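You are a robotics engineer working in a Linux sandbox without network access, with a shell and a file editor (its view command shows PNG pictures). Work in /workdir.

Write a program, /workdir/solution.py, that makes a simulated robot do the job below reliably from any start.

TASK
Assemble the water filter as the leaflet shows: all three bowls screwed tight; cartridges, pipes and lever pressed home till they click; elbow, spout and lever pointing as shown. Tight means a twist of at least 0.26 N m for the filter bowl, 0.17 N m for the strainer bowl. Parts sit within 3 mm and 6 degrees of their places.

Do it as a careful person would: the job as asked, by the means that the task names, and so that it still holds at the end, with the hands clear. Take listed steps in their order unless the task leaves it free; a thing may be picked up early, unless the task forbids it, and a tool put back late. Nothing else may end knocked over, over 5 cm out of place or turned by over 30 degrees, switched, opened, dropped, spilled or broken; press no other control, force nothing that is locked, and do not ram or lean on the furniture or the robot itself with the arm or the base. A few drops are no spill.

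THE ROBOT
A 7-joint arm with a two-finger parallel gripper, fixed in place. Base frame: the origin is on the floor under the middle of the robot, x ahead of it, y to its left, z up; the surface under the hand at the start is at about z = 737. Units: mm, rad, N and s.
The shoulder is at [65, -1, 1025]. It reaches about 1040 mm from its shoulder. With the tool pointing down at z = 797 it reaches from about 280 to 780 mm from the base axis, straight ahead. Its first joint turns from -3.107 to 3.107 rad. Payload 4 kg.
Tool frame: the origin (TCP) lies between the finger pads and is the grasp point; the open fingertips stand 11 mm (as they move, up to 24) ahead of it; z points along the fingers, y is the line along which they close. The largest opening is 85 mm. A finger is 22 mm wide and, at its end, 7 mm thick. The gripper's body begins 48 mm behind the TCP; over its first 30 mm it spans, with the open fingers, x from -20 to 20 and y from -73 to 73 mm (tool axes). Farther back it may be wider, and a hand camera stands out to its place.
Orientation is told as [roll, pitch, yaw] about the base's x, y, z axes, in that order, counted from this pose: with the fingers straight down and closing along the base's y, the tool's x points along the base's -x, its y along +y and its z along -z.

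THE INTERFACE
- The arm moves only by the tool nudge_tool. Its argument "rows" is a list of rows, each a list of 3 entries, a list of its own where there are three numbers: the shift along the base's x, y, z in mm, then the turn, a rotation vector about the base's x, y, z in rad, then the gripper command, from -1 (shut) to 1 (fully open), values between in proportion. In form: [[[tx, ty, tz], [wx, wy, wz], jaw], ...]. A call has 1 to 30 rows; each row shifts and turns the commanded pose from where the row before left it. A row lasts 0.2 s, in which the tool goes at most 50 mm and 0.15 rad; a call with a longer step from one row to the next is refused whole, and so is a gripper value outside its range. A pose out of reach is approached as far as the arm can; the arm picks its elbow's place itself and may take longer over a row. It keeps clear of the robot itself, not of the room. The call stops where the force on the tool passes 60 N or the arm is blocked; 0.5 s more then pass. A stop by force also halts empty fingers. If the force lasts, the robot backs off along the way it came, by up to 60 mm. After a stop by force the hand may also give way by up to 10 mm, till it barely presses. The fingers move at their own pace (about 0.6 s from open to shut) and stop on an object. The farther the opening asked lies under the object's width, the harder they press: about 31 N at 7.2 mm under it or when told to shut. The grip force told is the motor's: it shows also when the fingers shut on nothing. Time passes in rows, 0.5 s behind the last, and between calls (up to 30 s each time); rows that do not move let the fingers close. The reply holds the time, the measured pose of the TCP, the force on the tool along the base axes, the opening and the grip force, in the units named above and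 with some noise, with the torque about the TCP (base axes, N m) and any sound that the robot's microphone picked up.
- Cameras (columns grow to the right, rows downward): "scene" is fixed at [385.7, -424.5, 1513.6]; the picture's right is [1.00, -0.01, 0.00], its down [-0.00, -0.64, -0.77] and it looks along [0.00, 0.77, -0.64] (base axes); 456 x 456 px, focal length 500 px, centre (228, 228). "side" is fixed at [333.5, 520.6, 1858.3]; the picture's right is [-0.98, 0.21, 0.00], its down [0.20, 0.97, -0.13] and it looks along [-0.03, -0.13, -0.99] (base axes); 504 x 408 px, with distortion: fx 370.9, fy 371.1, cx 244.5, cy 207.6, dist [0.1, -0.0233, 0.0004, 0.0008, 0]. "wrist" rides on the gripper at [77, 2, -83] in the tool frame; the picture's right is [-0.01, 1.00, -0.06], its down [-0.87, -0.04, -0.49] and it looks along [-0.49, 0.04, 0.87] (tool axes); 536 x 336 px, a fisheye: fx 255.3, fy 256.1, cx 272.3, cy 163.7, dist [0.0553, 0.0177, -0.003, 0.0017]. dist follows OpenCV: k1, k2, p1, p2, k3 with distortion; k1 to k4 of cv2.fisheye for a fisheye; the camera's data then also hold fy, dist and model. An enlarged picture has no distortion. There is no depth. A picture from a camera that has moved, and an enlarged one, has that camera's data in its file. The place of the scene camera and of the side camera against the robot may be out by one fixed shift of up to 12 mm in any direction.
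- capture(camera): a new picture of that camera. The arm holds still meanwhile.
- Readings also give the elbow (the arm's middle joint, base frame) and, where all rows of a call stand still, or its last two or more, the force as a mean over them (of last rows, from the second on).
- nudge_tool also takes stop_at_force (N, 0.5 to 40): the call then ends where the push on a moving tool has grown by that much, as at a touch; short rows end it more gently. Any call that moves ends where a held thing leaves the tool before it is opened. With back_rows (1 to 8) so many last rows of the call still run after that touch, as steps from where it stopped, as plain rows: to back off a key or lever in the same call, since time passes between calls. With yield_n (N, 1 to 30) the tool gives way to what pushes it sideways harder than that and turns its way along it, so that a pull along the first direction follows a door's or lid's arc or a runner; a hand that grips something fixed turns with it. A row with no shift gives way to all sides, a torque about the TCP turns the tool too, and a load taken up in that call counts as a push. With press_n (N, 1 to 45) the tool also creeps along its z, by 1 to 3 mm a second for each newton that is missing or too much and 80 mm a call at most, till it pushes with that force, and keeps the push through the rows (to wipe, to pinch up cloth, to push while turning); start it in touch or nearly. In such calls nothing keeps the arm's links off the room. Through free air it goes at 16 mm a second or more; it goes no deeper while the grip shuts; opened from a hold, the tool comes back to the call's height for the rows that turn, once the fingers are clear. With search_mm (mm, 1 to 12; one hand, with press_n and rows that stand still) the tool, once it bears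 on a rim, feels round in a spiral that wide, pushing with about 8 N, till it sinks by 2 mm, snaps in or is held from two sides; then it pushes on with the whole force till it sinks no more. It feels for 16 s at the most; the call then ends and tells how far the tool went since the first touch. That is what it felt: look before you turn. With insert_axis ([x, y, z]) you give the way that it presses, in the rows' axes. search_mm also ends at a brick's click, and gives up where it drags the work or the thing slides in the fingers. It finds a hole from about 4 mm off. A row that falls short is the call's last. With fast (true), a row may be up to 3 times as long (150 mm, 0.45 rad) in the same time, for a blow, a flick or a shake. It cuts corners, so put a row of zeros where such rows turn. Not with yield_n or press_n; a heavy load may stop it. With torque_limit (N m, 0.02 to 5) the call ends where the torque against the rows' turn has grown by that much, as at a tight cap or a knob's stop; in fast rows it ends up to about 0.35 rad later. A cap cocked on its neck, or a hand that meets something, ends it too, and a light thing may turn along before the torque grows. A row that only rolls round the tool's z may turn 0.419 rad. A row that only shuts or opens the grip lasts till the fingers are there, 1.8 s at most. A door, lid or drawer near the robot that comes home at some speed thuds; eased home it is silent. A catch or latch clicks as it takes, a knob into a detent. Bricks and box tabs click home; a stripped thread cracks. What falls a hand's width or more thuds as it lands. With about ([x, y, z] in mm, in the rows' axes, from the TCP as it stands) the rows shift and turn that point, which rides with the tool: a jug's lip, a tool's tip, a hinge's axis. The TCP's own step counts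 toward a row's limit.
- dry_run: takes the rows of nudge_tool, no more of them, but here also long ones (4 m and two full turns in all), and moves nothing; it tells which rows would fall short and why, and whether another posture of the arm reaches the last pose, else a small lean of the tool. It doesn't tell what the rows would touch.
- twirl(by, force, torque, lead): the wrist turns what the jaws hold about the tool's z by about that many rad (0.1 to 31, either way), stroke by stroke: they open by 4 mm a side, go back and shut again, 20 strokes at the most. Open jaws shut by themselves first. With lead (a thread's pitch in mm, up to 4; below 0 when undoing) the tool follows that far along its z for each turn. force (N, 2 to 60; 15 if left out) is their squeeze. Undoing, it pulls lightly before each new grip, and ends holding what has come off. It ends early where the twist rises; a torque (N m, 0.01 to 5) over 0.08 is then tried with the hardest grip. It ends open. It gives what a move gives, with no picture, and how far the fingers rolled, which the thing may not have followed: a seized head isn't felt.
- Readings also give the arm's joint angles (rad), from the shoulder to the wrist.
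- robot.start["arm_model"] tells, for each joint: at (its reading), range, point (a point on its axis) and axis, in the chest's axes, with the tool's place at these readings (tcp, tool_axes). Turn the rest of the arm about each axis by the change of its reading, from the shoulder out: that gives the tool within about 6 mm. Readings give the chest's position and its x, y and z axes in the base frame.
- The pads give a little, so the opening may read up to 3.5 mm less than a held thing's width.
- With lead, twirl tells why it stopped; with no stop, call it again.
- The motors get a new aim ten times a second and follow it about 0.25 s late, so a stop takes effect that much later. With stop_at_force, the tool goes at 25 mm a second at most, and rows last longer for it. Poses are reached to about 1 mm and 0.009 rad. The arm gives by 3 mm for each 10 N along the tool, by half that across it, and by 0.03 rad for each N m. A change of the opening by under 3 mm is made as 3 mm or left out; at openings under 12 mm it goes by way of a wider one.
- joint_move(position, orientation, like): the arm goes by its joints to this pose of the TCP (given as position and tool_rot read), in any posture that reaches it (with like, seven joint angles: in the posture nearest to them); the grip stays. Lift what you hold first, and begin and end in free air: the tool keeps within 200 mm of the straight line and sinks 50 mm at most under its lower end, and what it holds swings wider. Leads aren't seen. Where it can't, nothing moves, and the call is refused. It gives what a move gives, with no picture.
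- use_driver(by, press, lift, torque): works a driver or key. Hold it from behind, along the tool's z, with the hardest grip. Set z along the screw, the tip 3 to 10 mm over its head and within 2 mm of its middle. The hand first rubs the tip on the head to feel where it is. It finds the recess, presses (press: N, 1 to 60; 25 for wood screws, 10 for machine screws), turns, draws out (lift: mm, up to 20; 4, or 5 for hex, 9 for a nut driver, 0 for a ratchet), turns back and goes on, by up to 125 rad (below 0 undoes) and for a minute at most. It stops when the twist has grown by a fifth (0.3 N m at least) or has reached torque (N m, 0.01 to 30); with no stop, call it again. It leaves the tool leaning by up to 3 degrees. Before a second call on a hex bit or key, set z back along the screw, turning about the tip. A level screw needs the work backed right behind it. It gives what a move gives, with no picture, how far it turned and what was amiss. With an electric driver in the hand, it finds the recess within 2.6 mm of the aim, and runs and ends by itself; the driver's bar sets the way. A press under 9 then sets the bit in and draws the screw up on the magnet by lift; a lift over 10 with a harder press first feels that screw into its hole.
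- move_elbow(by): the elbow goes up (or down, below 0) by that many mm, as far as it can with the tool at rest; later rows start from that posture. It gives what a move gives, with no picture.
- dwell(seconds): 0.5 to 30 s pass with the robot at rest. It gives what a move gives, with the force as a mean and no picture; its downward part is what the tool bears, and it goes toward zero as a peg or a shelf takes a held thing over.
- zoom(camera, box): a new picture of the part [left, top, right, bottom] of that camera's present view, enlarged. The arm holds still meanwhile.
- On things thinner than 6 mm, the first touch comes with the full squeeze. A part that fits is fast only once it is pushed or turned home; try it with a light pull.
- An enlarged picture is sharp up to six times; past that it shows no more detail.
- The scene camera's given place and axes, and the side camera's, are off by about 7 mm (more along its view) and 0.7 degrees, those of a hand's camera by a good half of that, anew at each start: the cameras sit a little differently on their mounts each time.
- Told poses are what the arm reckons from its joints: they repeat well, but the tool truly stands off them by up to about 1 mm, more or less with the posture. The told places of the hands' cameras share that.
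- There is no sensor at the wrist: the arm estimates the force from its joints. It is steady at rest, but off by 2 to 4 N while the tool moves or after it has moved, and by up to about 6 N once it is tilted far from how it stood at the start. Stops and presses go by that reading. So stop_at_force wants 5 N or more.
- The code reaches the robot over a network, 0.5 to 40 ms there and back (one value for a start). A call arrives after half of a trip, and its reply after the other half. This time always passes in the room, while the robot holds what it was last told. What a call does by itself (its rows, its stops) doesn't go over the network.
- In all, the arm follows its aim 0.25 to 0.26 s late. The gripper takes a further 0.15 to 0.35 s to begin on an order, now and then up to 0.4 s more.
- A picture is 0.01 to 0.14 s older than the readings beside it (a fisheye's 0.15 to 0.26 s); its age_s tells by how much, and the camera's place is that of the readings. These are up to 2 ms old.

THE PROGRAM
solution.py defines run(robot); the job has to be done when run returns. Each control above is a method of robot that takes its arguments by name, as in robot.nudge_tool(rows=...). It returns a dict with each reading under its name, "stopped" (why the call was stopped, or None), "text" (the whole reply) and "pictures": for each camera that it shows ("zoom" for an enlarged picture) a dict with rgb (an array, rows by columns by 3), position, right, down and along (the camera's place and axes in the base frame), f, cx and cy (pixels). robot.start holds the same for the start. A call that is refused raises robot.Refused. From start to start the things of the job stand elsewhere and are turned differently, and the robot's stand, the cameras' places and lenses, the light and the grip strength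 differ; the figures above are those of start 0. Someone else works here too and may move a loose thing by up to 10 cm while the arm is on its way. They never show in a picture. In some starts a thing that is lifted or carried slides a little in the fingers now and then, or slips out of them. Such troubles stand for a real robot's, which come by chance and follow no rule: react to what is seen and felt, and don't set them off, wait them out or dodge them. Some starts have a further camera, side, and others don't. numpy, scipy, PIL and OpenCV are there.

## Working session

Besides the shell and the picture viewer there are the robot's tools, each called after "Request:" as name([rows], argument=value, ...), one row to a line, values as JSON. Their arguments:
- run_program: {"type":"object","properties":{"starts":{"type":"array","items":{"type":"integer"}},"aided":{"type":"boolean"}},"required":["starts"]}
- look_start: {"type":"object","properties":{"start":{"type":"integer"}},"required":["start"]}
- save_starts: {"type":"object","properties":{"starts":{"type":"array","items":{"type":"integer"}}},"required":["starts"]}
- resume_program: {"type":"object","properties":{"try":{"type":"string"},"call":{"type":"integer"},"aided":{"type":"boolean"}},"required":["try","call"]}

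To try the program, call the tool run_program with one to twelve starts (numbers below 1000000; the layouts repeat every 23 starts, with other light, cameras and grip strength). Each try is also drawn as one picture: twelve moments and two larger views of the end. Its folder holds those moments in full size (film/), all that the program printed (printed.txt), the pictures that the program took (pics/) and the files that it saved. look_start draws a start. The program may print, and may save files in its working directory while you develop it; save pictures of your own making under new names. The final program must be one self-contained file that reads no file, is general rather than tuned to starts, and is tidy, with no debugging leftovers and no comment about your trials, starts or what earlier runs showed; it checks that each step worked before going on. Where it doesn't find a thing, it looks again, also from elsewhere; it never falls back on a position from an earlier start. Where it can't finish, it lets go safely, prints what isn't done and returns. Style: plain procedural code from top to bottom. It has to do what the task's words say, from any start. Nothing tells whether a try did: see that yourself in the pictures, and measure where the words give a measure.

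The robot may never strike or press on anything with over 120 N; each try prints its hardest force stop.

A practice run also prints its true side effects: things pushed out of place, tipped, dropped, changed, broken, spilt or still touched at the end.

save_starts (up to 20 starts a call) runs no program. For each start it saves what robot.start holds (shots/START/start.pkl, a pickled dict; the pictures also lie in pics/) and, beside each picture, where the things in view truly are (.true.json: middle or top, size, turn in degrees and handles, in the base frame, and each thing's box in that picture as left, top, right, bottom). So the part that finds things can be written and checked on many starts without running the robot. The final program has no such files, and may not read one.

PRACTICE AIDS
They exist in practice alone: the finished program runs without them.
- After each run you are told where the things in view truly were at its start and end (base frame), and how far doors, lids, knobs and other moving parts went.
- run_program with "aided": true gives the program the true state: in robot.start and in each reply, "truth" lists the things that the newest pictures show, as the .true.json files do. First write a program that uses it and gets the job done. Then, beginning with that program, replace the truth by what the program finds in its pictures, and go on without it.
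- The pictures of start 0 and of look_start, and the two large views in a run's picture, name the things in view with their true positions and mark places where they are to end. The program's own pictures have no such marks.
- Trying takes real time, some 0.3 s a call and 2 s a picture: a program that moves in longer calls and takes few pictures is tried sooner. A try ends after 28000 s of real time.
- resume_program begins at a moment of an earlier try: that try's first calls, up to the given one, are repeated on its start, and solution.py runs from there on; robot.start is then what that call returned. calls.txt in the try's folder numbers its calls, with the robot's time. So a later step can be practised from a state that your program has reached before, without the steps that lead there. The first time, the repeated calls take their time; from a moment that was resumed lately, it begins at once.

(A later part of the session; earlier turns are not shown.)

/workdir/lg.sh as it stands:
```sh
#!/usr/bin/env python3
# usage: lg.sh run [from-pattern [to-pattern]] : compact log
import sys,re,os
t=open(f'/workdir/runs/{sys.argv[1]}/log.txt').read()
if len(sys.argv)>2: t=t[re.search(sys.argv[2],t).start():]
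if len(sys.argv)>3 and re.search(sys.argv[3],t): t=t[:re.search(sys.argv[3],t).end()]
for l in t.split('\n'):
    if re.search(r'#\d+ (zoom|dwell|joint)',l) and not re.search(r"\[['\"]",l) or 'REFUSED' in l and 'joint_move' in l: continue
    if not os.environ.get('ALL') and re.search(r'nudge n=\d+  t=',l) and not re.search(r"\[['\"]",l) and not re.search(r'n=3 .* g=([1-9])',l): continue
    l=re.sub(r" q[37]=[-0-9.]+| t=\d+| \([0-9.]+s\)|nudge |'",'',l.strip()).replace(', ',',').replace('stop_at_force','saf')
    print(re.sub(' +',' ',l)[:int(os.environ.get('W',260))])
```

```bash
cd /workdir && W=230 ./lg.sh 016_start1 'checkpoint 4' 'checkpoint 8'
```

```text
checkpoint 4 214 real 479
fit inspect v[220,223] q=0.80 d=[-0.3 -0.6 -0.3] rot=[-0.0,0.0,-0.01]
fit inspect v[220,223] q=0.63 d=[-2.5 -2.8 -0.6] rot=[0.0,-0.0,-0.01]
> plan_moves filter bowl 1 [(1.0,tilt 75 w 55,True)] @223
fit reach_for v[227] q=0.71 d=[-0.3 0.6 -0. ] rot=[0.0,-0.0,0.01]
#228 n=5 {saf: 9} p=[141.9,615.2,762.5] F=[-0.1,0.6,1.1] M=[0.03,0.04,0.17] w=76.8 g=0.1 
#229 n=3 p=[141.9,614.9,762.8] F=[-0.36,0.4,1.11] M=[0.05,0.0,0.09] w=55.2 g=50.9 
fit see_in_hand v[234,235] q=0.75 d=[ 0.5 0.7 -0.8] rot=[-0.0,-0.01,0.0]
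fit track_manifold v[236,237] q=0.71 d=[0.2 0.4 0. ] rot=[-0.0,-0.0,0.0]
#239 n=7 {saf: 9} p=[367.0,353.6,882.1] F=[0.8,-0.7,1.4] M=[0.14,0.26,0.3] w=55.2 g=50.7 
fit see_in_hand v[241,242] q=0.78 d=[-0.5 0. 0.1] rot=[0.0,0.01,-0.0]
#243 n=1 {saf: 9} p=[367.0,353.4,875.1] F=[1.1,-1.1,1.8] M=[0.2,0.32,0.27] w=55.2 g=50.8 
#244 n=10 {saf: 7} p=[366.8,353.4,867.5] F=[0.5,-1.2,7.1] M=[0.28,0.89,0.25] w=55.2 g=50.3 
> put_on_seat True foot [-0.9 -0.4 44.6] @244
fit track_manifold v[255] q=0.79 d=[-0.2 -0. 0. ] rot=[-0.0,-0.0,-0.0]
fit examine v[250,253,254] q=0.82 d=[ 0.1 -0.2 -0.2] rot=[-0.0,0.0,-0.0]
> examine filter bowl 1 True off [ 0.2 -0.2] foot 44.4 tilt 0.1 yaw -180.0 @255
#256 capture taken
TRUE filter bowl [-13. 21.9 98.1] foot 43.7 tilt 0 yaw 181
TRUE filter bowl [-259.2 218.5 27.2] foot -0.9 tilt 90 yaw -83
#259 n=5 {saf: 9} p=[369.9,352.0,887.2] F=[-0.5,0.6,2.2] M=[0.06,-0.02,0.01] w=69.3 g=0.0 
#260 n=3 p=[369.7,351.5,887.4] F=[-0.72,0.31,1.88] M=[0.07,0.02,-0.05] w=55.2 g=20.1 
#261 n=16 {torque_limit: 0.25} p=[369.4,352.0,885.1] F=[-3.8,-1.7,0.6] M=[0.16,-0.06,0.15] w=55.2 g=19.9 
#262 capture taken
TRUE filter bowl [-12.4 21.2 96.2] foot 41.8 tilt 0 yaw -82
TRUE filter bowl [-259.2 218.5 27.2] foot -0.9 tilt 90 yaw -83
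#265 n=3 p=[370.3,351.4,885.3] F=[-0.01,0.01,1.16] M=[0.14,0.17,-0.05] w=54.8 g=19.8 
#266 n=16 {torque_limit: 0.25} p=[368.7,352.0,883.4] F=[-0.7,-1.5,0.9] M=[0.12,0.12,0.01] w=54.8 g=19.2 [stopped in row 14: the torque grew by the amount asked; the commanded pose is now the measured one]
#267 capture taken
TRUE filter bowl [-12.4 21.2 94.2] foot 39.9 tilt 0 yaw 61
TRUE filter bowl [-259.2 218.5 27.2] foot -0.9 tilt 90 yaw -83
#270 n=3 p=[369.4,351.5,883.7] F=[1.39,-0.68,1.85] M=[-0.03,0.09,-0.12] w=55.7 g=24.9 
#271 n=3 p=[369.4,351.5,883.7] F=[2.6,-1.6,1.9] M=[0.07,0.05,-0.13] w=55.7 g=25.1 
#272 n=3 p=[369.4,351.5,883.6] F=[2.2,-2.3,1.7] M=[-0.01,0.1,-0.04] w=55.7 g=24.6 
#273 n=3 p=[369.4,351.4,883.5] F=[2.5,-1.5,1.4] M=[-0.02,0.25,-0.01] w=55.7 g=24.5 
#274 n=3 p=[369.4,351.4,883.4] F=[2.9,-0.8,0.9] M=[-0.1,0.14,0.03] w=55.7 g=24.7 
#275 n=3 p=[369.4,351.4,883.4] F=[3.3,-1.1,1.4] M=[-0.01,0.32,0.08] w=55.7 g=25.3 
#276 n=3 p=[369.4,351.4,883.3] F=[3.3,-0.3,0.7] M=[-0.04,0.11,0.1] w=55.7 g=24.8 
#277 n=3 p=[369.4,351.4,883.2] F=[2.5,-1.7,0.6] M=[0.13,-0.2,-0.01] w=55.7 g=25.4 
#278 n=3 p=[369.4,351.3,883.1] F=[2.4,-2.1,0.8] M=[0.11,-0.24,-0.1] w=55.7 g=25.0 
#279 n=3 p=[369.4,351.3,883.1] F=[2.8,-2.1,1.5] M=[0.09,-0.29,-0.22] w=55.7 g=25.1 
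#280 n=3 p=[369.5,351.4,882.9] F=[3.0,-2.0,0.9] M=[0.27,-0.03,0.01] w=55.7 g=24.8 
#281 n=3 p=[369.5,351.4,882.8] F=[3.4,-1.2,1.3] M=[0.22,-0.11,0.1] w=55.7 g=25.6 
#282 n=3 p=[369.5,351.4,882.7] F=[1.8,-1.4,1.7] M=[0.33,-0.28,0.04] w=55.7 g=24.9 
#283 n=3 p=[369.4,351.4,882.7] F=[2.0,-1.1,1.1] M=[0.21,-0.32,0.05] w=55.7 g=24.6 
#284 n=3 p=[369.4,351.4,882.6] F=[1.8,-2.2,1.8] M=[0.21,-0.05,0.02] w=55.7 g=24.3 
#285 n=3 p=[369.4,351.3,882.5] F=[1.8,-1.6,2.2] M=[-0.22,-0.26,0.09] w=55.7 g=24.9 
#286 n=3 p=[369.4,351.4,882.5] F=[2.0,-2.1,1.8] M=[-0.21,-0.3,-0.09] w=55.7 g=25.5 
#287 n=3 p=[369.3,351.4,882.4] F=[1.2,-2.3,1.4] M=[0.09,-0.25,-0.01] w=55.7 g=25.2 
#288 n=3 p=[369.3,351.3,882.3] F=[1.0,-1.9,1.4] M=[-0.32,-0.25,0.12] w=55.7 g=25.0 
#289 n=3 p=[369.3,351.3,882.2] F=[0.4,-2.1,0.9] M=[-0.29,-0.62,0.04] w=55.7 g=25.4 
#290 n=3 p=[369.2,351.3,882.2] F=[0.0,-1.1,1.5] M=[-0.48,-0.67,0.07] w=55.7 g=24.7 
#291 n=3 p=[369.2,351.3,882.1] F=[0.1,-2.0,0.7] M=[-0.4,-0.5,-0.08] w=55.7 g=24.3 
#292 n=3 p=[369.2,351.4,882.0] F=[1.2,-3.2,1.5] M=[-0.37,-0.41,0.08] w=55.7 g=24.9 
#293 n=3 p=[369.2,351.4,882.0] F=[1.0,-2.1,1.3] M=[-0.39,-0.28,-0.04] w=55.7 g=25.3 
#294 n=3 p=[369.2,351.4,881.9] F=[1.7,-2.2,1.5] M=[-0.62,-0.22,-0.02] w=55.7 g=24.7 
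#295 n=3 p=[369.1,351.4,881.9] F=[2.1,-1.6,1.0] M=[-0.54,0.11,0.03] w=55.7 g=25.1 
#296 n=3 p=[369.1,351.4,881.8] F=[1.7,-1.4,1.4] M=[-0.53,0.23,-0.16] w=55.7 g=25.2 
#297 n=3 p=[369.1,351.4,881.8] F=[2.3,-1.3,1.3] M=[-0.77,0.09,-0.05] w=55.7 g=24.3 
#298 n=3 p=[369.0,351.5,881.8] F=[2.1,-1.9,1.3] M=[-0.5,0.08,-0.05] w=55.7 g=25.3 
#299 n=3 p=[368.7,351.3,881.9] F=[1.4,-2.0,0.7] M=[-0.61,0.19,-0.09] w=55.7 g=25.0 
#300 n=3 p=[368.8,351.4,881.7] F=[1.2,-1.6,0.6] M=[-0.86,0.4,-0.06] w=55.7 g=24.6 
M [-13,-4,-1,3,8,10,-1,-10,-22,1,10,4,5,2,9,-9,-1,12,4,7,-8,8,-4,-2,3,-16,-5,-5,-9,-6] [ 1.2 -1.6 0.6]
#301 capture taken
TRUE filter bowl [-12.4 21.2 92.3] foot 37.9 tilt 0 yaw 164
TRUE filter bowl [-259.2 218.5 27.2] foot -0.9 tilt 90 yaw -83
#304 n=3 p=[369.3,351.5,883.0] F=[0.11,-0.83,0.93] M=[0.12,0.0,0.14] w=55.7 g=24.4 
#305 n=3 p=[369.3,351.5,883.0] F=[2.4,-1.6,2.0] M=[0.12,-0.02,0.05] w=55.7 g=24.7 
#306 n=3 p=[369.3,351.4,882.9] F=[1.7,-1.8,1.3] M=[-0.14,-0.09,-0.07] w=55.7 g=24.8 
#307 n=3 p=[369.3,351.4,882.8] F=[2.6,-1.0,0.9] M=[-0.35,-0.12,0.19] w=55.7 g=24.8 
#308 n=3 p=[369.3,351.4,882.7] F=[2.3,0.1,1.0] M=[-0.43,-0.28,0.02] w=55.7 g=24.6 
#309 n=3 p=[369.3,351.4,882.7] F=[3.0,-0.9,1.5] M=[-0.45,-0.23,-0.01] w=55.7 g=24.7 
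#310 n=3 p=[369.4,351.3,882.6] F=[2.3,-1.5,0.6] M=[-0.73,-0.06,0.14] w=55.7 g=25.0 
#311 n=3 p=[369.4,351.3,882.6] F=[2.0,-0.9,0.6] M=[-0.88,-0.22,-0.05] w=55.7 g=24.1 
#312 n=3 p=[369.3,351.1,882.6] F=[2.3,-1.1,1.1] M=[-0.91,0.06,0.1] w=55.7 g=24.6 
#313 n=3 p=[369.2,351.0,882.7] F=[2.9,-1.6,1.8] M=[-0.87,0.27,0.02] w=55.7 g=24.7 
#314 n=3 p=[369.2,351.0,882.6] F=[3.5,-1.0,1.8] M=[-0.97,0.19,0.36] w=55.7 g=24.2 
#315 n=3 p=[369.1,350.9,882.5] F=[3.1,-1.1,2.3] M=[-0.7,0.26,0.32] w=55.7 g=24.5 
#316 n=3 p=[369.0,350.9,882.3] F=[3.0,-2.2,1.6] M=[-0.65,0.6,0.36] w=55.7 g=24.3 
#317 n=3 p=[368.0,352.4,881.8] F=[-1.3,1.4,0.9] M=[-0.28,0.13,0.36] w=55.2 g=23.4 
#318 n=3 p=[368.8,351.5,881.7] F=[0.4,-1.6,1.3] M=[-0.35,0.09,0.93] w=55.7 g=24.2 
M [5,-7,19,2,-1,14,-5,10,2,36,32,36,36,93] [ 0.4 -1.6 1.3]
#321 capture taken
TRUE filter bowl [-11. 21. 91.3] foot 37.0 tilt 0 yaw 56
TRUE filter bowl [-259.2 218.5 27.2] foot -0.9 tilt 90 yaw -83
fit track_manifold v[330] q=0.76 d=[-1.2 -1.2 -0. ] rot=[-0.0,0.0,-0.03]
fit examine v[325,328,329] q=0.85 d=[ 0.1 0.1 -7. ] rot=[0.0,-0.0,-0.0]
> examine filter bowl 1 True off [0.1 0.3] foot 37.6 tilt 0.2 yaw 180.0 @330
== checkpoint 5 331 real 802
fit inspect v[337,340] q=0.80 d=[ 0.2 -0.3 0.3] rot=[-0.0,0.0,0.0]
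fit inspect v[337,340] q=0.66 d=[ 2.2 2.6 -0.2] rot=[0.01,-0.01,0.0]
> plan_moves filter bowl 2 [(1.5,tilt 75 w 55,True)] @340
fit reach_for v[344] q=0.82 d=[-0.1 0.1 -0. ] rot=[0.0,-0.0,-0.01]
#345 n=5 {saf: 9} p=[278.4,639.4,769.6] F=[0.4,0.6,1.5] M=[-0.01,0.14,0.21] w=76.8 g=0.2 
#346 n=3 p=[278.1,639.4,769.7] F=[0.21,0.33,1.5] M=[0.05,0.1,0.18] w=55.2 g=50.7 
fit see_in_hand v[353,354] q=0.77 d=[-0.4 0.4 -0.2] rot=[-0.01,-0.01,0.0]
fit track_manifold v[355,356] q=0.76 d=[ 0.1 0.5 -0. ] rot=[-0.0,-0.0,0.0]
#358 n=7 {saf: 9} p=[438.5,285.8,883.5] F=[-1.1,2.7,-4.0] M=[0.52,0.2,0.14] w=55.2 g=50.4 
fit see_in_hand v[360,361] q=0.77 d=[-0.1 0. 0.2] rot=[-0.0,-0.0,0.0]
#362 n=1 {saf: 9} p=[438.2,285.9,877.9] F=[-0.9,2.3,-1.1] M=[0.45,0.22,0.14] w=55.2 g=50.1 
#363 n=11 {saf: 7} p=[438.2,285.8,877.9] F=[-0.5,2.7,-2.6] M=[0.52,0.23,0.2] w=55.2 g=50.6 ["stopped in row 6: the force on the tool changed by as much as was asked; the commanded pose now lies on the rows line,as far along as the
#364 n=2 {press_n: 8,insert_axis: [0,0,-1],search_mm: 4} p=[437.9,284.3,869.2] F=[-0.36,1.85,2.01] M=[0.75,0.28,-0.01] w=55.2 g=50.4 [the tool went since the first touch: [-0.4,-1.6,-8.7],stopped in row 2: it sank and bears again,
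> put_on_seat True foot [ 0.9 -1.4 44.6] @364
fit track_manifold v[376] q=0.83 d=[ 0.4 -1.2 -0. ] rot=[-0.0,0.0,-0.0]
fit examine v[371,374,375] q=0.83 d=[0. 0. 0.] rot=[0.0,-0.0,-0.0]
> examine filter bowl 2 True off [-0. 0.1] foot 44.6 tilt 0.1 yaw -30.0 @376
#377 capture taken
TRUE filter bowl [-13.1 21.9 91.3] foot 37.0 tilt 0 yaw 59
TRUE filter bowl [69.4 21.3 98.1] foot 43.7 tilt 0 yaw -44
#380 n=5 {saf: 9} p=[434.7,294.3,887.2] F=[0.4,1.3,1.1] M=[-0.23,-0.05,0.13] w=69.3 g=0.1 
#381 n=3 p=[434.6,294.2,886.9] F=[0.22,1.15,1.3] M=[-0.24,-0.04,0.1] w=55.2 g=19.8 
#382 n=16 {torque_limit: 0.25} p=[434.3,294.6,884.6] F=[0.9,1.0,1.3] M=[0.14,0.28,0.07] w=55.2 g=19.8 
#383 capture taken
TRUE filter bowl [-13.1 21.9 91.3] foot 37.0 tilt 0 yaw 59
TRUE filter bowl [69.4 21.3 96.2] foot 41.8 tilt 0 yaw 52
#386 n=3 p=[434.5,293.9,885.7] F=[-0.54,0.48,1.94] M=[-0.08,-0.15,0.0] w=55.7 g=24.1 
#387 n=16 {torque_limit: 0.25} p=[434.4,294.3,883.4] F=[0.0,-0.4,0.4] M=[0.26,0.16,0.01] w=55.7 g=24.3 
#388 capture taken
TRUE filter bowl [-13.1 21.9 91.3] foot 37.0 tilt 0 yaw 59
TRUE filter bowl [69.4 21.3 94.2] foot 39.9 tilt 0 yaw 149
#391 n=3 p=[434.9,294.1,884.2] F=[-0.85,0.11,0.52] M=[0.1,-0.07,-0.11] w=55.2 g=19.6 
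#392 n=3 p=[434.8,294.0,884.2] F=[0.2,0.7,0.2] M=[0.03,0.15,0.0] w=55.2 g=19.9 
#393 n=3 p=[434.8,294.0,884.1] F=[-0.2,1.0,1.1] M=[-0.12,0.15,-0.16] w=55.2 g=19.7 
#394 n=3 p=[434.8,293.9,884.0] F=[0.6,1.1,0.9] M=[0.15,0.22,0.0] w=55.2 g=20.0 
#395 n=3 p=[434.5,294.0,884.0] F=[-0.7,0.1,1.7] M=[-0.03,0.0,0.05] w=55.2 g=19.5 
#396 n=3 p=[434.5,294.0,884.0] F=[0.0,0.2,1.4] M=[0.11,0.05,0.01] w=55.2 g=19.1 
#397 n=3 p=[434.4,293.9,883.9] F=[0.0,0.7,0.2] M=[0.09,0.01,-0.01] w=55.2 g=19.5 
#398 n=3 p=[434.4,293.9,883.8] F=[-0.2,0.1,1.2] M=[0.08,0.05,0.05] w=55.2 g=19.9 
#399 n=3 p=[434.3,293.9,883.7] F=[-0.2,-0.1,0.8] M=[0.1,-0.24,0.03] w=55.2 g=20.1 
#400 n=3 p=[434.3,293.9,883.7] F=[-0.7,-1.7,2.1] M=[0.09,-0.26,-0.01] w=55.2 g=19.7 
#401 n=3 p=[434.3,293.9,883.6] F=[-2.2,-0.8,1.2] M=[-0.1,-0.3,0.04] w=55.2 g=19.6 
#402 n=3 p=[434.2,293.9,883.5] F=[-2.2,-0.7,1.0] M=[-0.25,-0.19,0.18] w=55.2 g=19.8 
#403 n=3 p=[434.3,293.9,883.6] F=[-3.3,-0.8,0.0] M=[-0.07,-0.33,0.1] w=55.2 g=19.7 
#404 n=3 p=[434.2,294.0,883.6] F=[-2.8,-1.5,-0.2] M=[-0.03,-0.26,0.0] w=55.2 g=19.5 
#405 n=3 p=[434.1,294.0,883.5] F=[-2.6,-0.5,0.7] M=[-0.25,-0.11,0.01] w=55.2 g=20.3 
#406 n=3 p=[434.1,294.1,883.4] F=[-1.8,-1.1,0.9] M=[-0.23,-0.11,-0.1] w=55.2 g=19.0 
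#407 n=3 p=[434.0,294.1,883.4] F=[-2.6,-0.4,0.8] M=[-0.23,-0.1,0.08] w=55.2 g=20.1 
#408 n=3 p=[434.0,294.2,883.3] F=[-2.4,-0.1,0.3] M=[-0.17,0.0,0.06] w=55.2 g=19.7 
#409 n=3 p=[434.0,294.2,883.2] F=[-3.7,0.4,0.2] M=[-0.6,-0.12,-0.02] w=55.2 g=19.3 
#410 n=3 p=[434.0,294.3,883.1] F=[-3.1,0.0,1.2] M=[-0.54,-0.07,-0.04] w=55.2 g=19.7 
#411 n=3 p=[434.0,294.3,883.1] F=[-3.5,-0.4,0.7] M=[-0.42,-0.02,-0.02] w=55.2 g=19.6 
#412 n=3 p=[434.2,294.3,882.9] F=[-2.6,0.3,1.2] M=[-0.29,0.18,-0.07] w=55.2 g=19.6 
#413 n=3 p=[434.2,294.4,882.8] F=[-3.5,0.4,1.3] M=[-0.53,0.03,0.05] w=55.2 g=19.5 
#414 n=3 p=[434.2,294.4,882.7] F=[-2.7,0.3,1.2] M=[-0.36,0.08,0.09] w=55.2 g=19.9 
#415 n=3 p=[434.2,294.5,882.7] F=[-2.2,1.1,1.4] M=[-0.57,0.35,0.07] w=55.2 g=19.4 
#416 n=3 p=[434.2,294.5,882.6] F=[-2.3,0.9,0.6] M=[-0.7,0.37,-0.13] w=55.2 g=19.9 
#417 n=3 p=[434.3,294.6,882.5] F=[-1.8,1.1,1.8] M=[-0.5,0.42,0.08] w=55.2 g=19.5 
#418 n=3 p=[434.3,294.6,882.5] F=[-2.4,0.0,0.8] M=[-0.22,0.61,0.15] w=55.2 g=19.2 
#419 n=3 p=[434.4,294.6,882.4] F=[-1.9,-0.1,0.2] M=[-0.2,0.56,0.0] w=55.2 g=20.1 
#420 n=3 p=[434.3,294.6,882.2] F=[-2.7,-0.3,1.3] M=[-0.14,0.44,-0.13] w=55.2 g=20.0 
#421 n=3 p=[434.3,294.6,882.3] F=[-2.5,-1.7,0.8] M=[0.16,0.62,0.03] w=55.2 g=20.1 
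M [0,-16,0,5,1,-1,5,3,-1,4,18,10,0,1,-10,8,6,-2,-4,-2,-7,5,9,7,-13,8,15,0,-13,3] [-2.5 -1.7 0.8]
#422 capture taken
TRUE filter bowl [-12.4 22.5 91.3] foot 37.0 tilt 0 yaw 59
TRUE filter bowl [69.4 21.3 91.3] foot 37.9 tilt 0 yaw -108
#425 n=3 p=[434.7,294.1,884.5] F=[-0.48,-0.22,1.39] M=[-0.19,-0.07,-0.16] w=54.8 g=20.2 
#426 n=3 p=[434.5,293.9,884.3] F=[-0.5,0.4,0.6] M=[-0.19,-0.11,-0.16] w=54.8 g=19.5 
#427 n=3 p=[434.5,293.9,884.2] F=[-0.1,0.8,0.5] M=[-0.41,-0.08,-0.04] w=54.8 g=20.1 
#428 n=3 p=[434.5,293.8,884.2] F=[1.0,1.0,1.3] M=[-0.24,0.31,0.08] w=54.8 g=19.9 
#429 n=3 p=[434.4,293.8,884.1] F=[1.3,1.4,1.3] M=[-0.29,0.24,0.08] w=54.8 g=19.9 
#430 n=3 p=[434.4,293.8,884.0] F=[-2.7,-0.1,2.2] M=[-0.33,0.34,0.25] w=54.8 g=19.8 
#431 n=3 p=[434.4,293.7,883.9] F=[-2.5,-1.0,1.0] M=[-0.34,0.34,0.45] w=54.8 g=19.4 
#432 n=3 p=[434.2,294.2,883.6] F=[-1.3,-1.4,1.6] M=[-0.15,0.46,0.71] w=54.8 g=21.1 
M [-16,-4,8,8,25,45,71] [-1.3 -1.4 1.6]
#435 capture taken
TRUE filter bowl [-11.8 21.8 91.3] foot 37.0 tilt 0 yaw 58
TRUE filter bowl [69.4 21.3 91.3] foot 37.0 tilt 0 yaw 193
fit track_manifold v[444] q=0.84 d=[-0.2 -0.1 0. ] rot=[-0.0,-0.0,-0.0]
fit examine v[439,442,443] q=0.83 d=[ 0.1 0.2 -7.3] rot=[0.0,-0.0,0.08]
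> examine filter bowl 2 True off [0. 0.3] foot 37.5 tilt 0.1 yaw -25.5 @444
== checkpoint 6 445 real 1212
fit inspect v[451,454] q=0.88 d=[-0.3 -0.2 0.4] rot=[0.0,0.0,0.0]
> plan_moves strainer gauze [(0.1,tilt 15 w 20,True)] @454
fit reach_for v[458] q=0.82 d=[ 0.1 0.1 -0. ] rot=[0.0,-0.0,-0.0]
#459 n=6 {saf: 9} p=[332.2,184.6,781.3] F=[-1.3,0.2,0.6] M=[0.05,-0.21,0.07] w=42.5 g=0.2 
#460 n=3 p=[332.3,184.9,782.0] F=[-1.31,1.18,0.33] M=[0.01,-0.21,0.1] w=20.0 g=28.7 
fit see_in_hand v[466,467] q=0.84 d=[ 0.4 -1. -0.5] rot=[-0.01,-0.0,0.0]
fit track_manifold v[468,469] q=0.76 d=[ 0.3 0.4 -0. ] rot=[-0.0,-0.0,0.0]
#470 n=2 {saf: 9} p=[311.3,405.2,831.0] F=[0.1,-0.8,2.4] M=[0.37,0.01,0.1] w=20.0 g=28.8 
#471 n=17 {saf: 7} p=[311.6,405.2,816.2] F=[0.0,0.4,4.0] M=[0.1,0.0,0.08] w=20.0 g=28.8 
> put_on_seat True foot [ 0.2 -0.2 32.9] @471
fit track_manifold v[482] q=0.73 d=[-0.1 -0.3 -0. ] rot=[0.0,0.0,-0.0]
fit examine v[476,480,481] q=0.78 d=[-0.5 0.5 -0. ] rot=[-0.0,0.0,0.0]
> examine strainer gauze True off [-0.7 -0. ] foot 32.9 tilt 0.2 yaw 135.3 @482
#483 capture taken
TRUE strainer gauze [-88.2 22.3 54.4] foot 33.1 tilt 0 yaw 174
== checkpoint 7 484 real 1274
fit inspect v[490,493] q=0.65 d=[-0.2 -0.3 -0. ] rot=[0.0,0.0,0.01]
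fit inspect v[490,493] q=0.48 d=[ 0.5 -2.9 -0.2] rot=[-0.0,-0.0,0.04]
> plan_moves strainer bowl [(0.5,tilt 60 w 38,True)] @493
fit reach_for v[498] q=0.74 d=[-0. 0.1 -0. ] rot=[-0.0,-0.0,0.0]
#499 n=5 {saf: 9} p=[502.5,82.3,758.9] F=[1.9,0.2,2.9] M=[0.21,0.28,-0.1] w=59.6 g=0.0 
#500 n=3 p=[502.4,82.4,758.8] F=[1.63,0.0,2.95] M=[0.21,0.26,-0.09] w=37.6 g=50.1 
fit see_in_hand v[507,508] q=0.75 d=[ 0.9 -0.2 -0.2] rot=[0.01,0.03,0.0]
fit track_manifold v[509,510] q=0.77 d=[0.1 0.1 0. ] rot=[0.0,-0.0,0.0]
#512 n=3 {saf: 9} p=[305.2,404.1,824.2] F=[1.7,-0.7,3.5] M=[0.19,0.68,0.25] w=37.6 g=50.0 
fit see_in_hand v[514,515] q=0.80 d=[-0.3 -0. -0.2] rot=[-0.0,-0.01,-0.0]
#516 n=1 {saf: 9} p=[305.2,403.8,816.9] F=[1.6,0.3,3.3] M=[0.06,0.67,0.13] w=37.6 g=50.1 
#517 n=10 {saf: 7} p=[305.0,404.1,808.6] F=[1.1,-1.1,2.6] M=[0.23,0.42,0.14] w=37.6 g=50.2 
> put_on_seat True foot [-0. 0.2 39.4] @517
fit track_manifold v[528] q=0.73 d=[-0.1 0.3 -0. ] rot=[-0.0,-0.0,-0.0]
fit examine v[523,526,527] q=0.72 d=[-0.2 -0.6 -2.5] rot=[-0.0,-0.0,-0.0]
> examine strainer bowl True off [ 0.3 -0.6] foot 37.0 tilt 0.2 yaw -164.9 @528
#529 capture taken
TRUE strainer bowl [-87.3 21.3 65.1] foot 37.0 tilt 0 yaw 195
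#533 n=5 {saf: 9} p=[312.4,400.0,828.9] F=[0.1,0.8,2.4] M=[-0.12,0.01,0.11] w=51.9 g=0.0 
#534 n=3 p=[312.3,400.4,828.9] F=[-0.22,0.99,2.54] M=[-0.1,-0.11,0.09] w=37.2 g=19.7 
#535 n=16 {torque_limit: 0.25} p=[311.8,401.2,827.6] F=[-0.5,2.4,1.1] M=[0.12,-0.13,0.05] w=36.7 g=20.0 [stopped in row 8: the torque grew by the amount asked; the commanded pose is now the measured one]
#536 capture taken
TRUE strainer bowl [-87.4 19.9 64.1] foot 37.0 tilt 0 yaw 84
#538 n=12 p=[313.0,398.8,829.6] F=[2.2,0.8,2.7] M=[-0.3,-0.07,0.0] w=47.5 g=1.0 [out of reach,approached as far as the arm can: row 11 (row 11: joint 6,7 at its end (1 is at the shoulder); short by 1.0 mm and 0.367 rad)]
M [37,105] [-1.5 1.8 1.7]
#544 capture taken
TRUE strainer bowl [-93.8 55.5 64.1] foot 36.0 tilt 0 yaw 48
fit track_manifold v[554] q=0.25 d=[-3.1 9. 0. ] rot=[0.0,0.0,-0.05]
> track_manifold False @554
fit examine v[548,552,553] q=0.14 d=[-0. -0.1 0.2] rot=[-0.0,-0.0,0.0]
> examine strainer bowl False off [ 0.1 -0.1] foot 37.2 tilt 0.2 yaw -164.9 @554
== checkpoint 8
```

```bash
cd /workdir && ls runs/016_start1 | grep -v -E '^(v|f)[0-9]' | head -30; ls runs/016_start1/film
```

```text
c_0.pkl
c_1.pkl
c_10.pkl
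c_11.pkl
c_2.pkl
c_3.pkl
c_4.pkl
c_5.pkl
c_6.pkl
c_7.pkl
c_8.pkl
c_9.pkl
calls.txt
film
film.png
log.txt
pics
printed.txt
solution.py
00_0s.png
01_57s.png
02_162s.png
03_245s.png
04_377s.png
05_526s.png
06_678s.png
07_811s.png
08_986s.png
09_1125s.png
10_1278s.png
11_1388s.png
```

```bash
cd /workdir && grep -E '#5(3[5-9]|4[0-3]) ' runs/016_start1/log.txt | cut -c1-420; for r in 016_start0 016_start5; do echo == $r; W=200 ./lg.sh $r 'checkpoint 4' 'checkpoint 8' | grep -E '^(M |>|TRUE|==)|stopped|reach,' | grep -v 'tilt 90'; done
```

```text
   #535 nudge n=16 {'torque_limit': 0.25} t=997 p=[311.8, 401.2, 827.6] F=[-0.5, 2.4, 1.1] M=[0.12, -0.13, 0.05] w=36.7 g=20.0 q3=0.58 q7=0.74 ['stopped in row 8: the torque grew by the amount asked; the commanded pose is now the measured one'] (18.7s)
   #536 capture taken
   #537 nudge n=3  t=999 p=[311.4, 400.9, 828.5] F=[-1.62, 2.41, -0.34] M=[-0.04, -0.21, 0.04] w=47.3 g=0.1 q3=0.58 q7=0.74  (6.5s)
   #538 nudge n=12  t=1004 p=[313.0, 398.8, 829.6] F=[2.2, 0.8, 2.7] M=[-0.3, -0.07, 0.0] w=47.5 g=1.0 q3=-2.04 q7=3.06 ['out of reach, approached as far as the arm can: row 11 (row 11: joint 6, 7 at its end (1 is at the shoulder); short by 1.0 mm and 0.367 rad)'] (24.1s)
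   #539 nudge n=3  t=1006 p=[311.4, 398.6, 829.2] F=[1.42, 0.26, 2.18] M=[-0.31, -0.12, -0.02] w=34.3 g=0.1 q3=-2.04 q7=3.05  (5.1s)
   #540 nudge n=3  t=1007 p=[310.8, 401.0, 828.9] F=[-0.1, 4.9, 1.2] M=[-0.18, -0.3, 0.37] w=34.8 g=0.7 q3=-1.95 q7=2.91  (3.0s)
   #541 nudge n=3  t=1008 p=[310.5, 399.7, 829.2] F=[-1.5, 1.8, 1.7] M=[-1.13, -0.05, 1.05] w=34.3 g=0.1 q3=-1.86 q7=2.81  (4.1s)
   #542 nudge n=3  t=1009 p=[308.3, 399.3, 827.6] F=[-4.61, 1.04, -0.7] M=[-0.78, -0.07, 0.67] w=50.8 g=0.1 q3=-1.86 q7=2.80  (7.0s)
   #543 nudge n=5  t=1011 p=[312.0, 399.5, 889.4] F=[0.4, 1.0, 0.3] M=[-0.08, 0.05, -0.17] w=51.7 g=0.1 q3=-1.80 q7=2.82  (6.0s)
== 016_start0
> plan_moves filter bowl 1 [(1.9,tilt 120 w 54,False)] @229
> lay_down None @246
> plan_moves filter bowl 1 [(0.3,tilt 60 w 54,True)] @255
#277 n=10 {saf: 7} p=[304.8,333.9,837.5] F=[1.1,-0.1,-0.9] M=[0.19,0.46,0.19] w=53.6 g=30.8 ["stopped in row 8: the force on the tool changed by as much as was asked; the commanded pose now lies on th
> put_on_seat True foot [-0.2 0.6 45.1] @277
> examine filter bowl 1 True off [-0.3 -0.3] foot 44.9 tilt 0.1 yaw 164.9 @289
TRUE filter bowl [-12.6 21.6 98.9] foot 44.3 tilt 0 yaw -202
TRUE filter bowl [-12.6 21.6 95.9] foot 42.3 tilt 0 yaw -106
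#300 n=16 {torque_limit: 0.25} p=[302.9,336.6,886.6] F=[-2.5,-2.1,0.6] M=[0.24,-0.47,0.04] w=54.4 g=17.6 [stopped in row 11: the torque grew by the amount asked; the commanded pose is now the measured
TRUE filter bowl [-12.6 21.6 94.9] foot 40.3 tilt 0 yaw -268
M [6,2,-11,-7,2,-8,-14,-20,-8,-2,5,7,16,-2,4,-4,8,9,10,8,7,15,5,4,-14,-2,-8,4,6,5] [-0.2 -1.2 -6. ]
TRUE filter bowl [-12.6 21.6 92.9] foot 38.4 tilt 0 yaw -165
M [3,-5,8,-12,-20,-10,-3,1,4,-8,-1,5,0,-2,0,1,4,21,28,44,96] [-1.7 -4.5 1.3]
TRUE filter bowl [-11.2 24.4 90.9] foot 37.4 tilt 0 yaw 23
> examine filter bowl 1 True off [-0.1 -0.3] foot 38.3 tilt 0.1 yaw 164.9 @371
== checkpoint 5 372 real 960
> put_on_seat True foot [ 0.4 0. 44.6] @405
> examine filter bowl 2 True off [-0.2 0.1] foot 44.6 tilt 0.0 yaw 60.0 @416
TRUE filter bowl [-12.6 21.5 90.9] foot 37.4 tilt 0 yaw 24
TRUE filter bowl [69.5 22.1 98.9] foot 44.3 tilt 0 yaw -300
TRUE filter bowl [-12.6 21.5 90.9] foot 37.4 tilt 0 yaw 24
TRUE filter bowl [69.5 22.1 95.9] foot 42.3 tilt 0 yaw -204
TRUE filter bowl [-12.6 21.5 90.9] foot 37.4 tilt 0 yaw 24
TRUE filter bowl [69.5 22.1 93.9] foot 40.3 tilt 0 yaw -108
M [4,9,24,12,22,11,0,13,10,-5,-5,-6,8,1,22,-6,6,-3,10,3,0,2,18,8,1,-6,-17,-22,-13,-14] [ 0.4 -0.9 -6.4]
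TRUE filter bowl [-12.6 21.5 90.9] foot 37.4 tilt 0 yaw 24
TRUE filter bowl [69.5 22.1 91.9] foot 38.4 tilt 0 yaw -5
M [16,24,22,20,8,13,16,28,81] [-1.8 -2.6 -0.1]
TRUE filter bowl [-12.6 21.5 90.9] foot 37.4 tilt 0 yaw 24
TRUE filter bowl [69.5 22.1 90.9] foot 37.4 tilt 0 yaw -73
> examine filter bowl 2 True off [0.1 0.1] foot 37.6 tilt 0.2 yaw 50.8 @486
== checkpoint 6 487 real 1350
> plan_moves strainer gauze [(0.4,tilt 30 w 20,True)] @498
#515 n=17 {saf: 7} p=[356.3,279.0,818.9] F=[-1.1,0.2,0.0] M=[0.1,-0.15,0.02] w=19.6 g=18.0 ["stopped in row 17: the force on the tool changed by as much as was asked; the commanded pose now lies on th
> put_on_seat True foot [-1.1 -0.8 34.4] @516
> examine strainer gauze True off [ 0.4 -0. ] foot 33.6 tilt 0.1 yaw -163.3 @527
TRUE strainer gauze [-86.7 21.8 55.2] foot 32.4 tilt 0 yaw -128
== checkpoint 7 529 real 1487
> plan_moves strainer bowl [(1.3,tilt 45 w 37,True)] @538
> put_on_seat True foot [-0.1 0.4 39.4] @561
> examine strainer bowl True off [0.1 0.1] foot 38.7 tilt 0.1 yaw -180.0 @571
TRUE strainer bowl [-87.7 22.6 67.1] foot 39.4 tilt 0 yaw -180
#577 n=16 {torque_limit: 0.25} p=[351.3,279.3,833.3] F=[-1.5,-5.4,0.5] M=[0.27,-0.34,0.14] w=36.3 g=16.6 [stopped in row 8: the torque grew by the amount asked; the commanded pose is now the measured 
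TRUE strainer bowl [-87.7 22.6 66.1] foot 38.4 tilt 0 yaw -277
#580 n=12 p=[353.7,283.4,834.7] F=[-2.5,4.2,0.2] M=[0.14,-0.08,-0.04] w=46.6 g=0.6 [out of reach,approached as far as the arm can: row 11 (row 11: joint 6,7 at its end (1 is at the shoulder); short by
M [28,163] [ 0.6 -9.8 6.2]
TRUE strainer bowl [-101.6 58.1 66.1] foot 38.4 tilt 0 yaw -277
> track_manifold False @595
> examine strainer bowl False off [ 0.2 -0.1] foot 31.0 tilt 0.3 yaw -175.4 @595
== checkpoint 8
== 016_start5
> plan_moves filter bowl 1 [(1.9,tilt 75 w 54,True)] @301
> put_on_seat True foot [-0.6 0. 44.7] @324
> travel False @326
> travel False @326
> travel False @326
> travel False @326
> look_at None @326
> travel False @326
> travel False @326
> travel False @326
> travel False @326
> look_at None @326
> examine filter bowl 1 True off [0.5 0.6] foot 44.7 tilt 0.3 yaw -135.2 @328
TRUE filter bowl [-11.3 22.3 97.6] foot 43.5 tilt 0 yaw 225
> travel False @330
#331 n=22 {saf: 9} p=[494.5,208.7,882.1] F=[1.6,-1.4,0.4] M=[-0.22,0.43,0.35] w=68.0 g=0.1 [out of reach,approached as far as the arm can: row 2 (row 2: joint 4,7 at its end (1 is at the shoulder); sh
#333 n=16 {torque_limit: 0.25} p=[494.9,208.8,882.0] F=[3.2,0.3,0.5] M=[-0.67,0.45,0.14] w=54.1 g=16.3 [stopped in row 2: the torque grew by the amount asked; the commanded pose is now the measured on
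TRUE filter bowl [-11.3 23.7 97.6] foot 43.5 tilt 0 yaw 218
#336 n=12 p=[493.8,209.0,883.6] F=[1.6,-1.8,-0.1] M=[-0.09,0.18,0.26] w=64.3 g=0.1 [out of reach,approached as far as the arm can: row 1 (row 1: joint 4,7 at its end (1 is at the shoulder); short by 1
#338 n=16 {torque_limit: 0.25} p=[493.7,208.9,883.0] F=[2.5,0.5,0.9] M=[-0.49,0.39,0.14] w=54.7 g=18.4 [stopped in row 2: the torque grew by the amount asked; the commanded pose is now the measured on
TRUE filter bowl [-10.6 24.4 97.6] foot 43.5 tilt 0 yaw 218
#341 n=12 p=[493.0,208.3,883.4] F=[1.7,-2.5,1.1] M=[-0.07,0.48,0.43] w=64.8 g=0.1 [out of reach,approached as far as the arm can: row 1 (row 1: joint 4,7 at its end (1 is at the shoulder); short by 1.
#350 n=3 p=[493.6,201.2,891.2] F=[-0.9,-4.9,0.8] M=[-0.3,0.43,0.14] w=49.3 g=1.7 [stopped in row 3: the held thing left the tool; the commanded pose is now the measured one]
M [22,30,22,-21,-28,-22,-32,14,16,9,28,23,65] [ -0.7 -12.2 -0.2]
TRUE filter bowl [-85.9 40. 97.6] foot 43.5 tilt 0 yaw 187
> travel False @358
> travel False @358
> travel False @358
> travel False @358
> look_at None @358
> travel False @358
> travel False @358
> travel False @358
> travel False @358
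> look_at None @358
> track_manifold False @360
> examine filter bowl 1 False off [-0.2 -0.2] foot 49.1 tilt 0.1 yaw -135.2 @360
== checkpoint 5 361 real 780
> travel False @361
> travel False @361
> travel False @361
> travel False @361
> look_at None @361
> travel False @361
> travel False @361
> travel False @361
> plan_moves filter bowl 2 [(0.9,tilt 45 w 54,True)] @367
> track_manifold False @384
> track_manifold False @387
> refind_manifold True @390
#402 n=10 {saf: 7} p=[515.8,210.3,886.1] F=[1.1,-0.8,-0.7] M=[0.38,0.09,0.07] w=54.7 g=69.2 ["stopped in row 7: the force on the tool changed by as much as was asked; the commanded pose now lies on th
> put_on_seat True foot [ 1.1 -7.1 44.8] @403
> examine filter bowl 2 True off [ 0.1 -0.1] foot 44.7 tilt 0.1 yaw -31.1 @414
TRUE filter bowl [-11.6 22.7 96.6] foot 42.5 tilt 0 yaw 95
TRUE filter bowl [70.5 21.7 97.6] foot 43.5 tilt 0 yaw -30
TRUE filter bowl [-11.6 22.7 96.6] foot 42.5 tilt 0 yaw 94
TRUE filter bowl [70.5 21.7 95.6] foot 41.6 tilt 0 yaw 65
TRUE filter bowl [-11.6 22.7 96.6] foot 42.5 tilt 0 yaw 94
TRUE filter bowl [70.5 21.7 93.6] foot 39.6 tilt 0 yaw 161
M [6,0,-4,4,5,-1,-6,-23,1,5,5,-3,-7,-9,-4,1,-3,-2,-8,-2,-1,-12,3,1,-4,-14,-4,-3,-4,-3] [ 0.2 0.5 -4.5]
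TRUE filter bowl [-11.6 22.7 96.6] foot 42.5 tilt 0 yaw 95
TRUE filter bowl [70.5 21.7 91.7] foot 37.6 tilt 0 yaw -96
M [4,9,28,28,51,35,54,53,22,56,39,34,51,18,53,47,11,48,32,45,49,21,62] [ 0.7 -2.7 0.3]
TRUE filter bowl [-10.9 22. 96.6] foot 42.5 tilt 0 yaw 94
TRUE filter bowl [70.5 21.7 90.7] foot 36.6 tilt 0 yaw -128
> examine filter bowl 2 True off [ 0.6 -0.2] foot 38.0 tilt 0.1 yaw -31.1 @498
== checkpoint 6 499 real 1048
> plan_moves strainer gauze [(0.1,tilt 15 w 20,True)] @508
> put_on_seat True foot [-0.2 -0.5 33.2] @525
> examine strainer gauze True off [ 0.2 -0.5] foot 33.4 tilt 0.4 yaw 135.0 @536
TRUE strainer gauze [-87.2 22.1 54.3] foot 32.7 tilt 0 yaw 195
== checkpoint 7 538 real 1111
> plan_moves strainer bowl [(1.4,tilt 60 w 37,True)] @547
> put_on_seat True foot [-0. 0.3 38.9] @570
> examine strainer bowl True off [ 0.2 -0.6] foot 37.7 tilt 0.2 yaw 179.8 @581
TRUE strainer bowl [-87.2 21.4 66.1] foot 37.6 tilt 0 yaw 180
#587 n=16 {torque_limit: 0.25} p=[402.5,328.8,842.4] F=[1.2,2.7,0.0] M=[-0.08,-0.01,-0.09] w=36.8 g=12.3 [stopped in row 7: the torque grew by the amount asked; the commanded pose is now the measured 
TRUE strainer bowl [-87.2 21.4 65.1] foot 37.6 tilt 0 yaw 85
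#590 n=12 p=[401.6,325.7,846.8] F=[-5.2,0.6,6.0] M=[-0.1,-0.48,0.03] w=47.2 g=0.9 [out of reach,approached as far as the arm can: row 10 (row 10: joint 6,7 at its end (1 is at the shoulder); short by 
#606 n=3 p=[402.8,326.9,843.0] F=[0.0,2.1,-0.9] M=[-0.06,-0.07,-0.06] w=36.5 g=12.7 [stopped in row 3: the held thing left the tool; the commanded pose is now the measured one]
#617 n=3 p=[405.1,325.5,843.8] F=[0.6,0.3,0.7] M=[0.03,0.12,-0.09] w=32.8 g=0.6 [stopped in row 3: the held thing left the tool; the commanded pose is now the measured one]
M [13,-1,22,4,9,-31,21,2,-2,0,-10,-5,3,0,-6,15,6,12,-2,2,-6,1,5,3,-3,-9,21,9,6,6] [2.1 8.8 2.4]
TRUE strainer bowl [-77.6 -5.9 64.2] foot 35.7 tilt 0 yaw -82
#624 n=12 p=[405.6,325.3,843.6] F=[0.4,0.9,-0.5] M=[-0.07,0.16,-0.15] w=47.7 g=0.0 [out of reach,approached as far as the arm can: row 12 (row 12: joint 6,7 at its end (1 is at the shoulder); short by
M [-6,-8,1,-2,-8,-4,-12,-8,-5,-7,2,-8,-4,-4,-6,1,-11,-7,-10,3,-19,-16,-16,-6,-7,-12,-13,-16,-13,-7] [-0.2 0.8 -0.7]
TRUE strainer bowl [-37.7 2.8 63.2] foot 35.7 tilt 0 yaw 177
#658 n=12 p=[404.8,325.1,843.3] F=[-0.2,1.0,0.9] M=[-0.14,0.01,0.0] w=47.7 g=0.0 [out of reach,approached as far as the arm can: row 12 (row 12: joint 6,7 at its end (1 is at the shoulder); short by 0
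M [-9,-16,-10,-6,-14,0,-3,-11,-8,-9,-3,-8,-1,-8,-14,-8,-11,-10,-3,-7,-2,-6,0,-1,-15,-3,-19,-1,-13,-6] [0.3 0.6 0. ]
TRUE strainer bowl [-37.6 1.4 62.2] foot 34.7 tilt 0 yaw 65
#692 n=12 p=[404.8,325.2,843.4] F=[0.8,1.0,0.1] M=[-0.16,0.16,-0.02] w=47.7 g=0.1 [out of reach,approached as far as the arm can: row 12 (row 12: joint 6,7 at its end (1 is at the shoulder); short by 
TRUE strainer bowl [-37.6 1.4 62.2] foot 33.7 tilt 0 yaw -49
> track_manifold False @705
> examine strainer bowl False off [-0.1 -0.2] foot 47.6 tilt 0.2 yaw -175.7 @705
== checkpoint 8
```

```bash
cd /workdir && W=210 ./lg.sh 016_start5 'checkpoint 0' 'checkpoint 2' | grep -v 'tilt 90'; grep -E '#32[3-6] ' runs/016_start5/log.txt | cut -c1-300
```

```text
checkpoint 0 54 real 214
fit inspect v[60,63] q=0.87 d=[ 0. -0.7 -1.5] rot=[0.02,0.0,0.0]
> plan_moves seal ring 1 [(0.5,tilt 12 w 57,True)] @63
fit reach_for v[67] q=0.71 d=[-0.6 0.5 0. ] rot=[-0.0,-0.0,-0.0]
#68 n=6 {saf: 9} p=[264.4,266.9,775.7] F=[0.4,-0.2,-0.6] M=[-0.01,0.0,0.0] w=79.2 g=0.0 
> hover None @70
> put_on_seat False foot [-199.1 -123.8 71.5] @70
> lay_down None @70
> locate seal ring 1 False @106
> locate seal ring 1 False @142
== checkpoint 1 143 real 418
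#177 joint n=0 dq=0.05 dp=[ 0.3 0.7 -0.3] p=[731.5,-83.3,994.7] F=[2.5,-1.1,-0.1] M=[0.13,0.25,0.23] w=55.2 g=0.0 [heard: thud]
fit inspect v[182,185] q=0.49 d=[1.2 0.7 0.1] rot=[-0.0,-0.01,-0.0]
> plan_moves seal ring 1 [] @185
fit inspect v[191,194] q=0.49 d=[ 0.4 -0.2 -0.3] rot=[-0.0,-0.01,-0.0]
> plan_moves seal ring 1 [] @194
fit inspect v[200,203] q=0.49 d=[ 0.3 -0.1 -0.4] rot=[-0.0,-0.01,0.01]
> plan_moves seal ring 1 [] @203
== checkpoint 2
   #323 nudge n=1 {'stop_at_force': 9} t=658 p=[493.1, 208.3, 830.8] F=[1.9, -1.9, 1.0] M=[-0.16, 0.49, 0.39] w=54.4 g=70.3 q3=0.02 q7=2.77  (1.0s)
   #324 nudge n=10 {'stop_at_force': 7} t=661 p=[493.0, 208.5, 823.3] F=[1.0, -0.9, 4.9] M=[-0.25, 0.76, 0.36] w=54.4 g=70.2 q3=0.02 q7=2.76  (2.3s)
   #325 nudge n=3  t=663 p=[493.0, 208.5, 823.4] F=[1.34, -2.23, 0.99] M=[-0.17, 0.39, 0.4] w=63.2 g=0.1 q3=0.02 q7=2.76  (1.5s)
   #326 nudge n=5  t=664 p=[492.8, 208.4, 881.1] F=[0.9, -0.9, 0.9] M=[-0.11, 0.49, 0.2] w=63.2 g=0.1 q3=0.02 q7=2.87  (0.8s)
```

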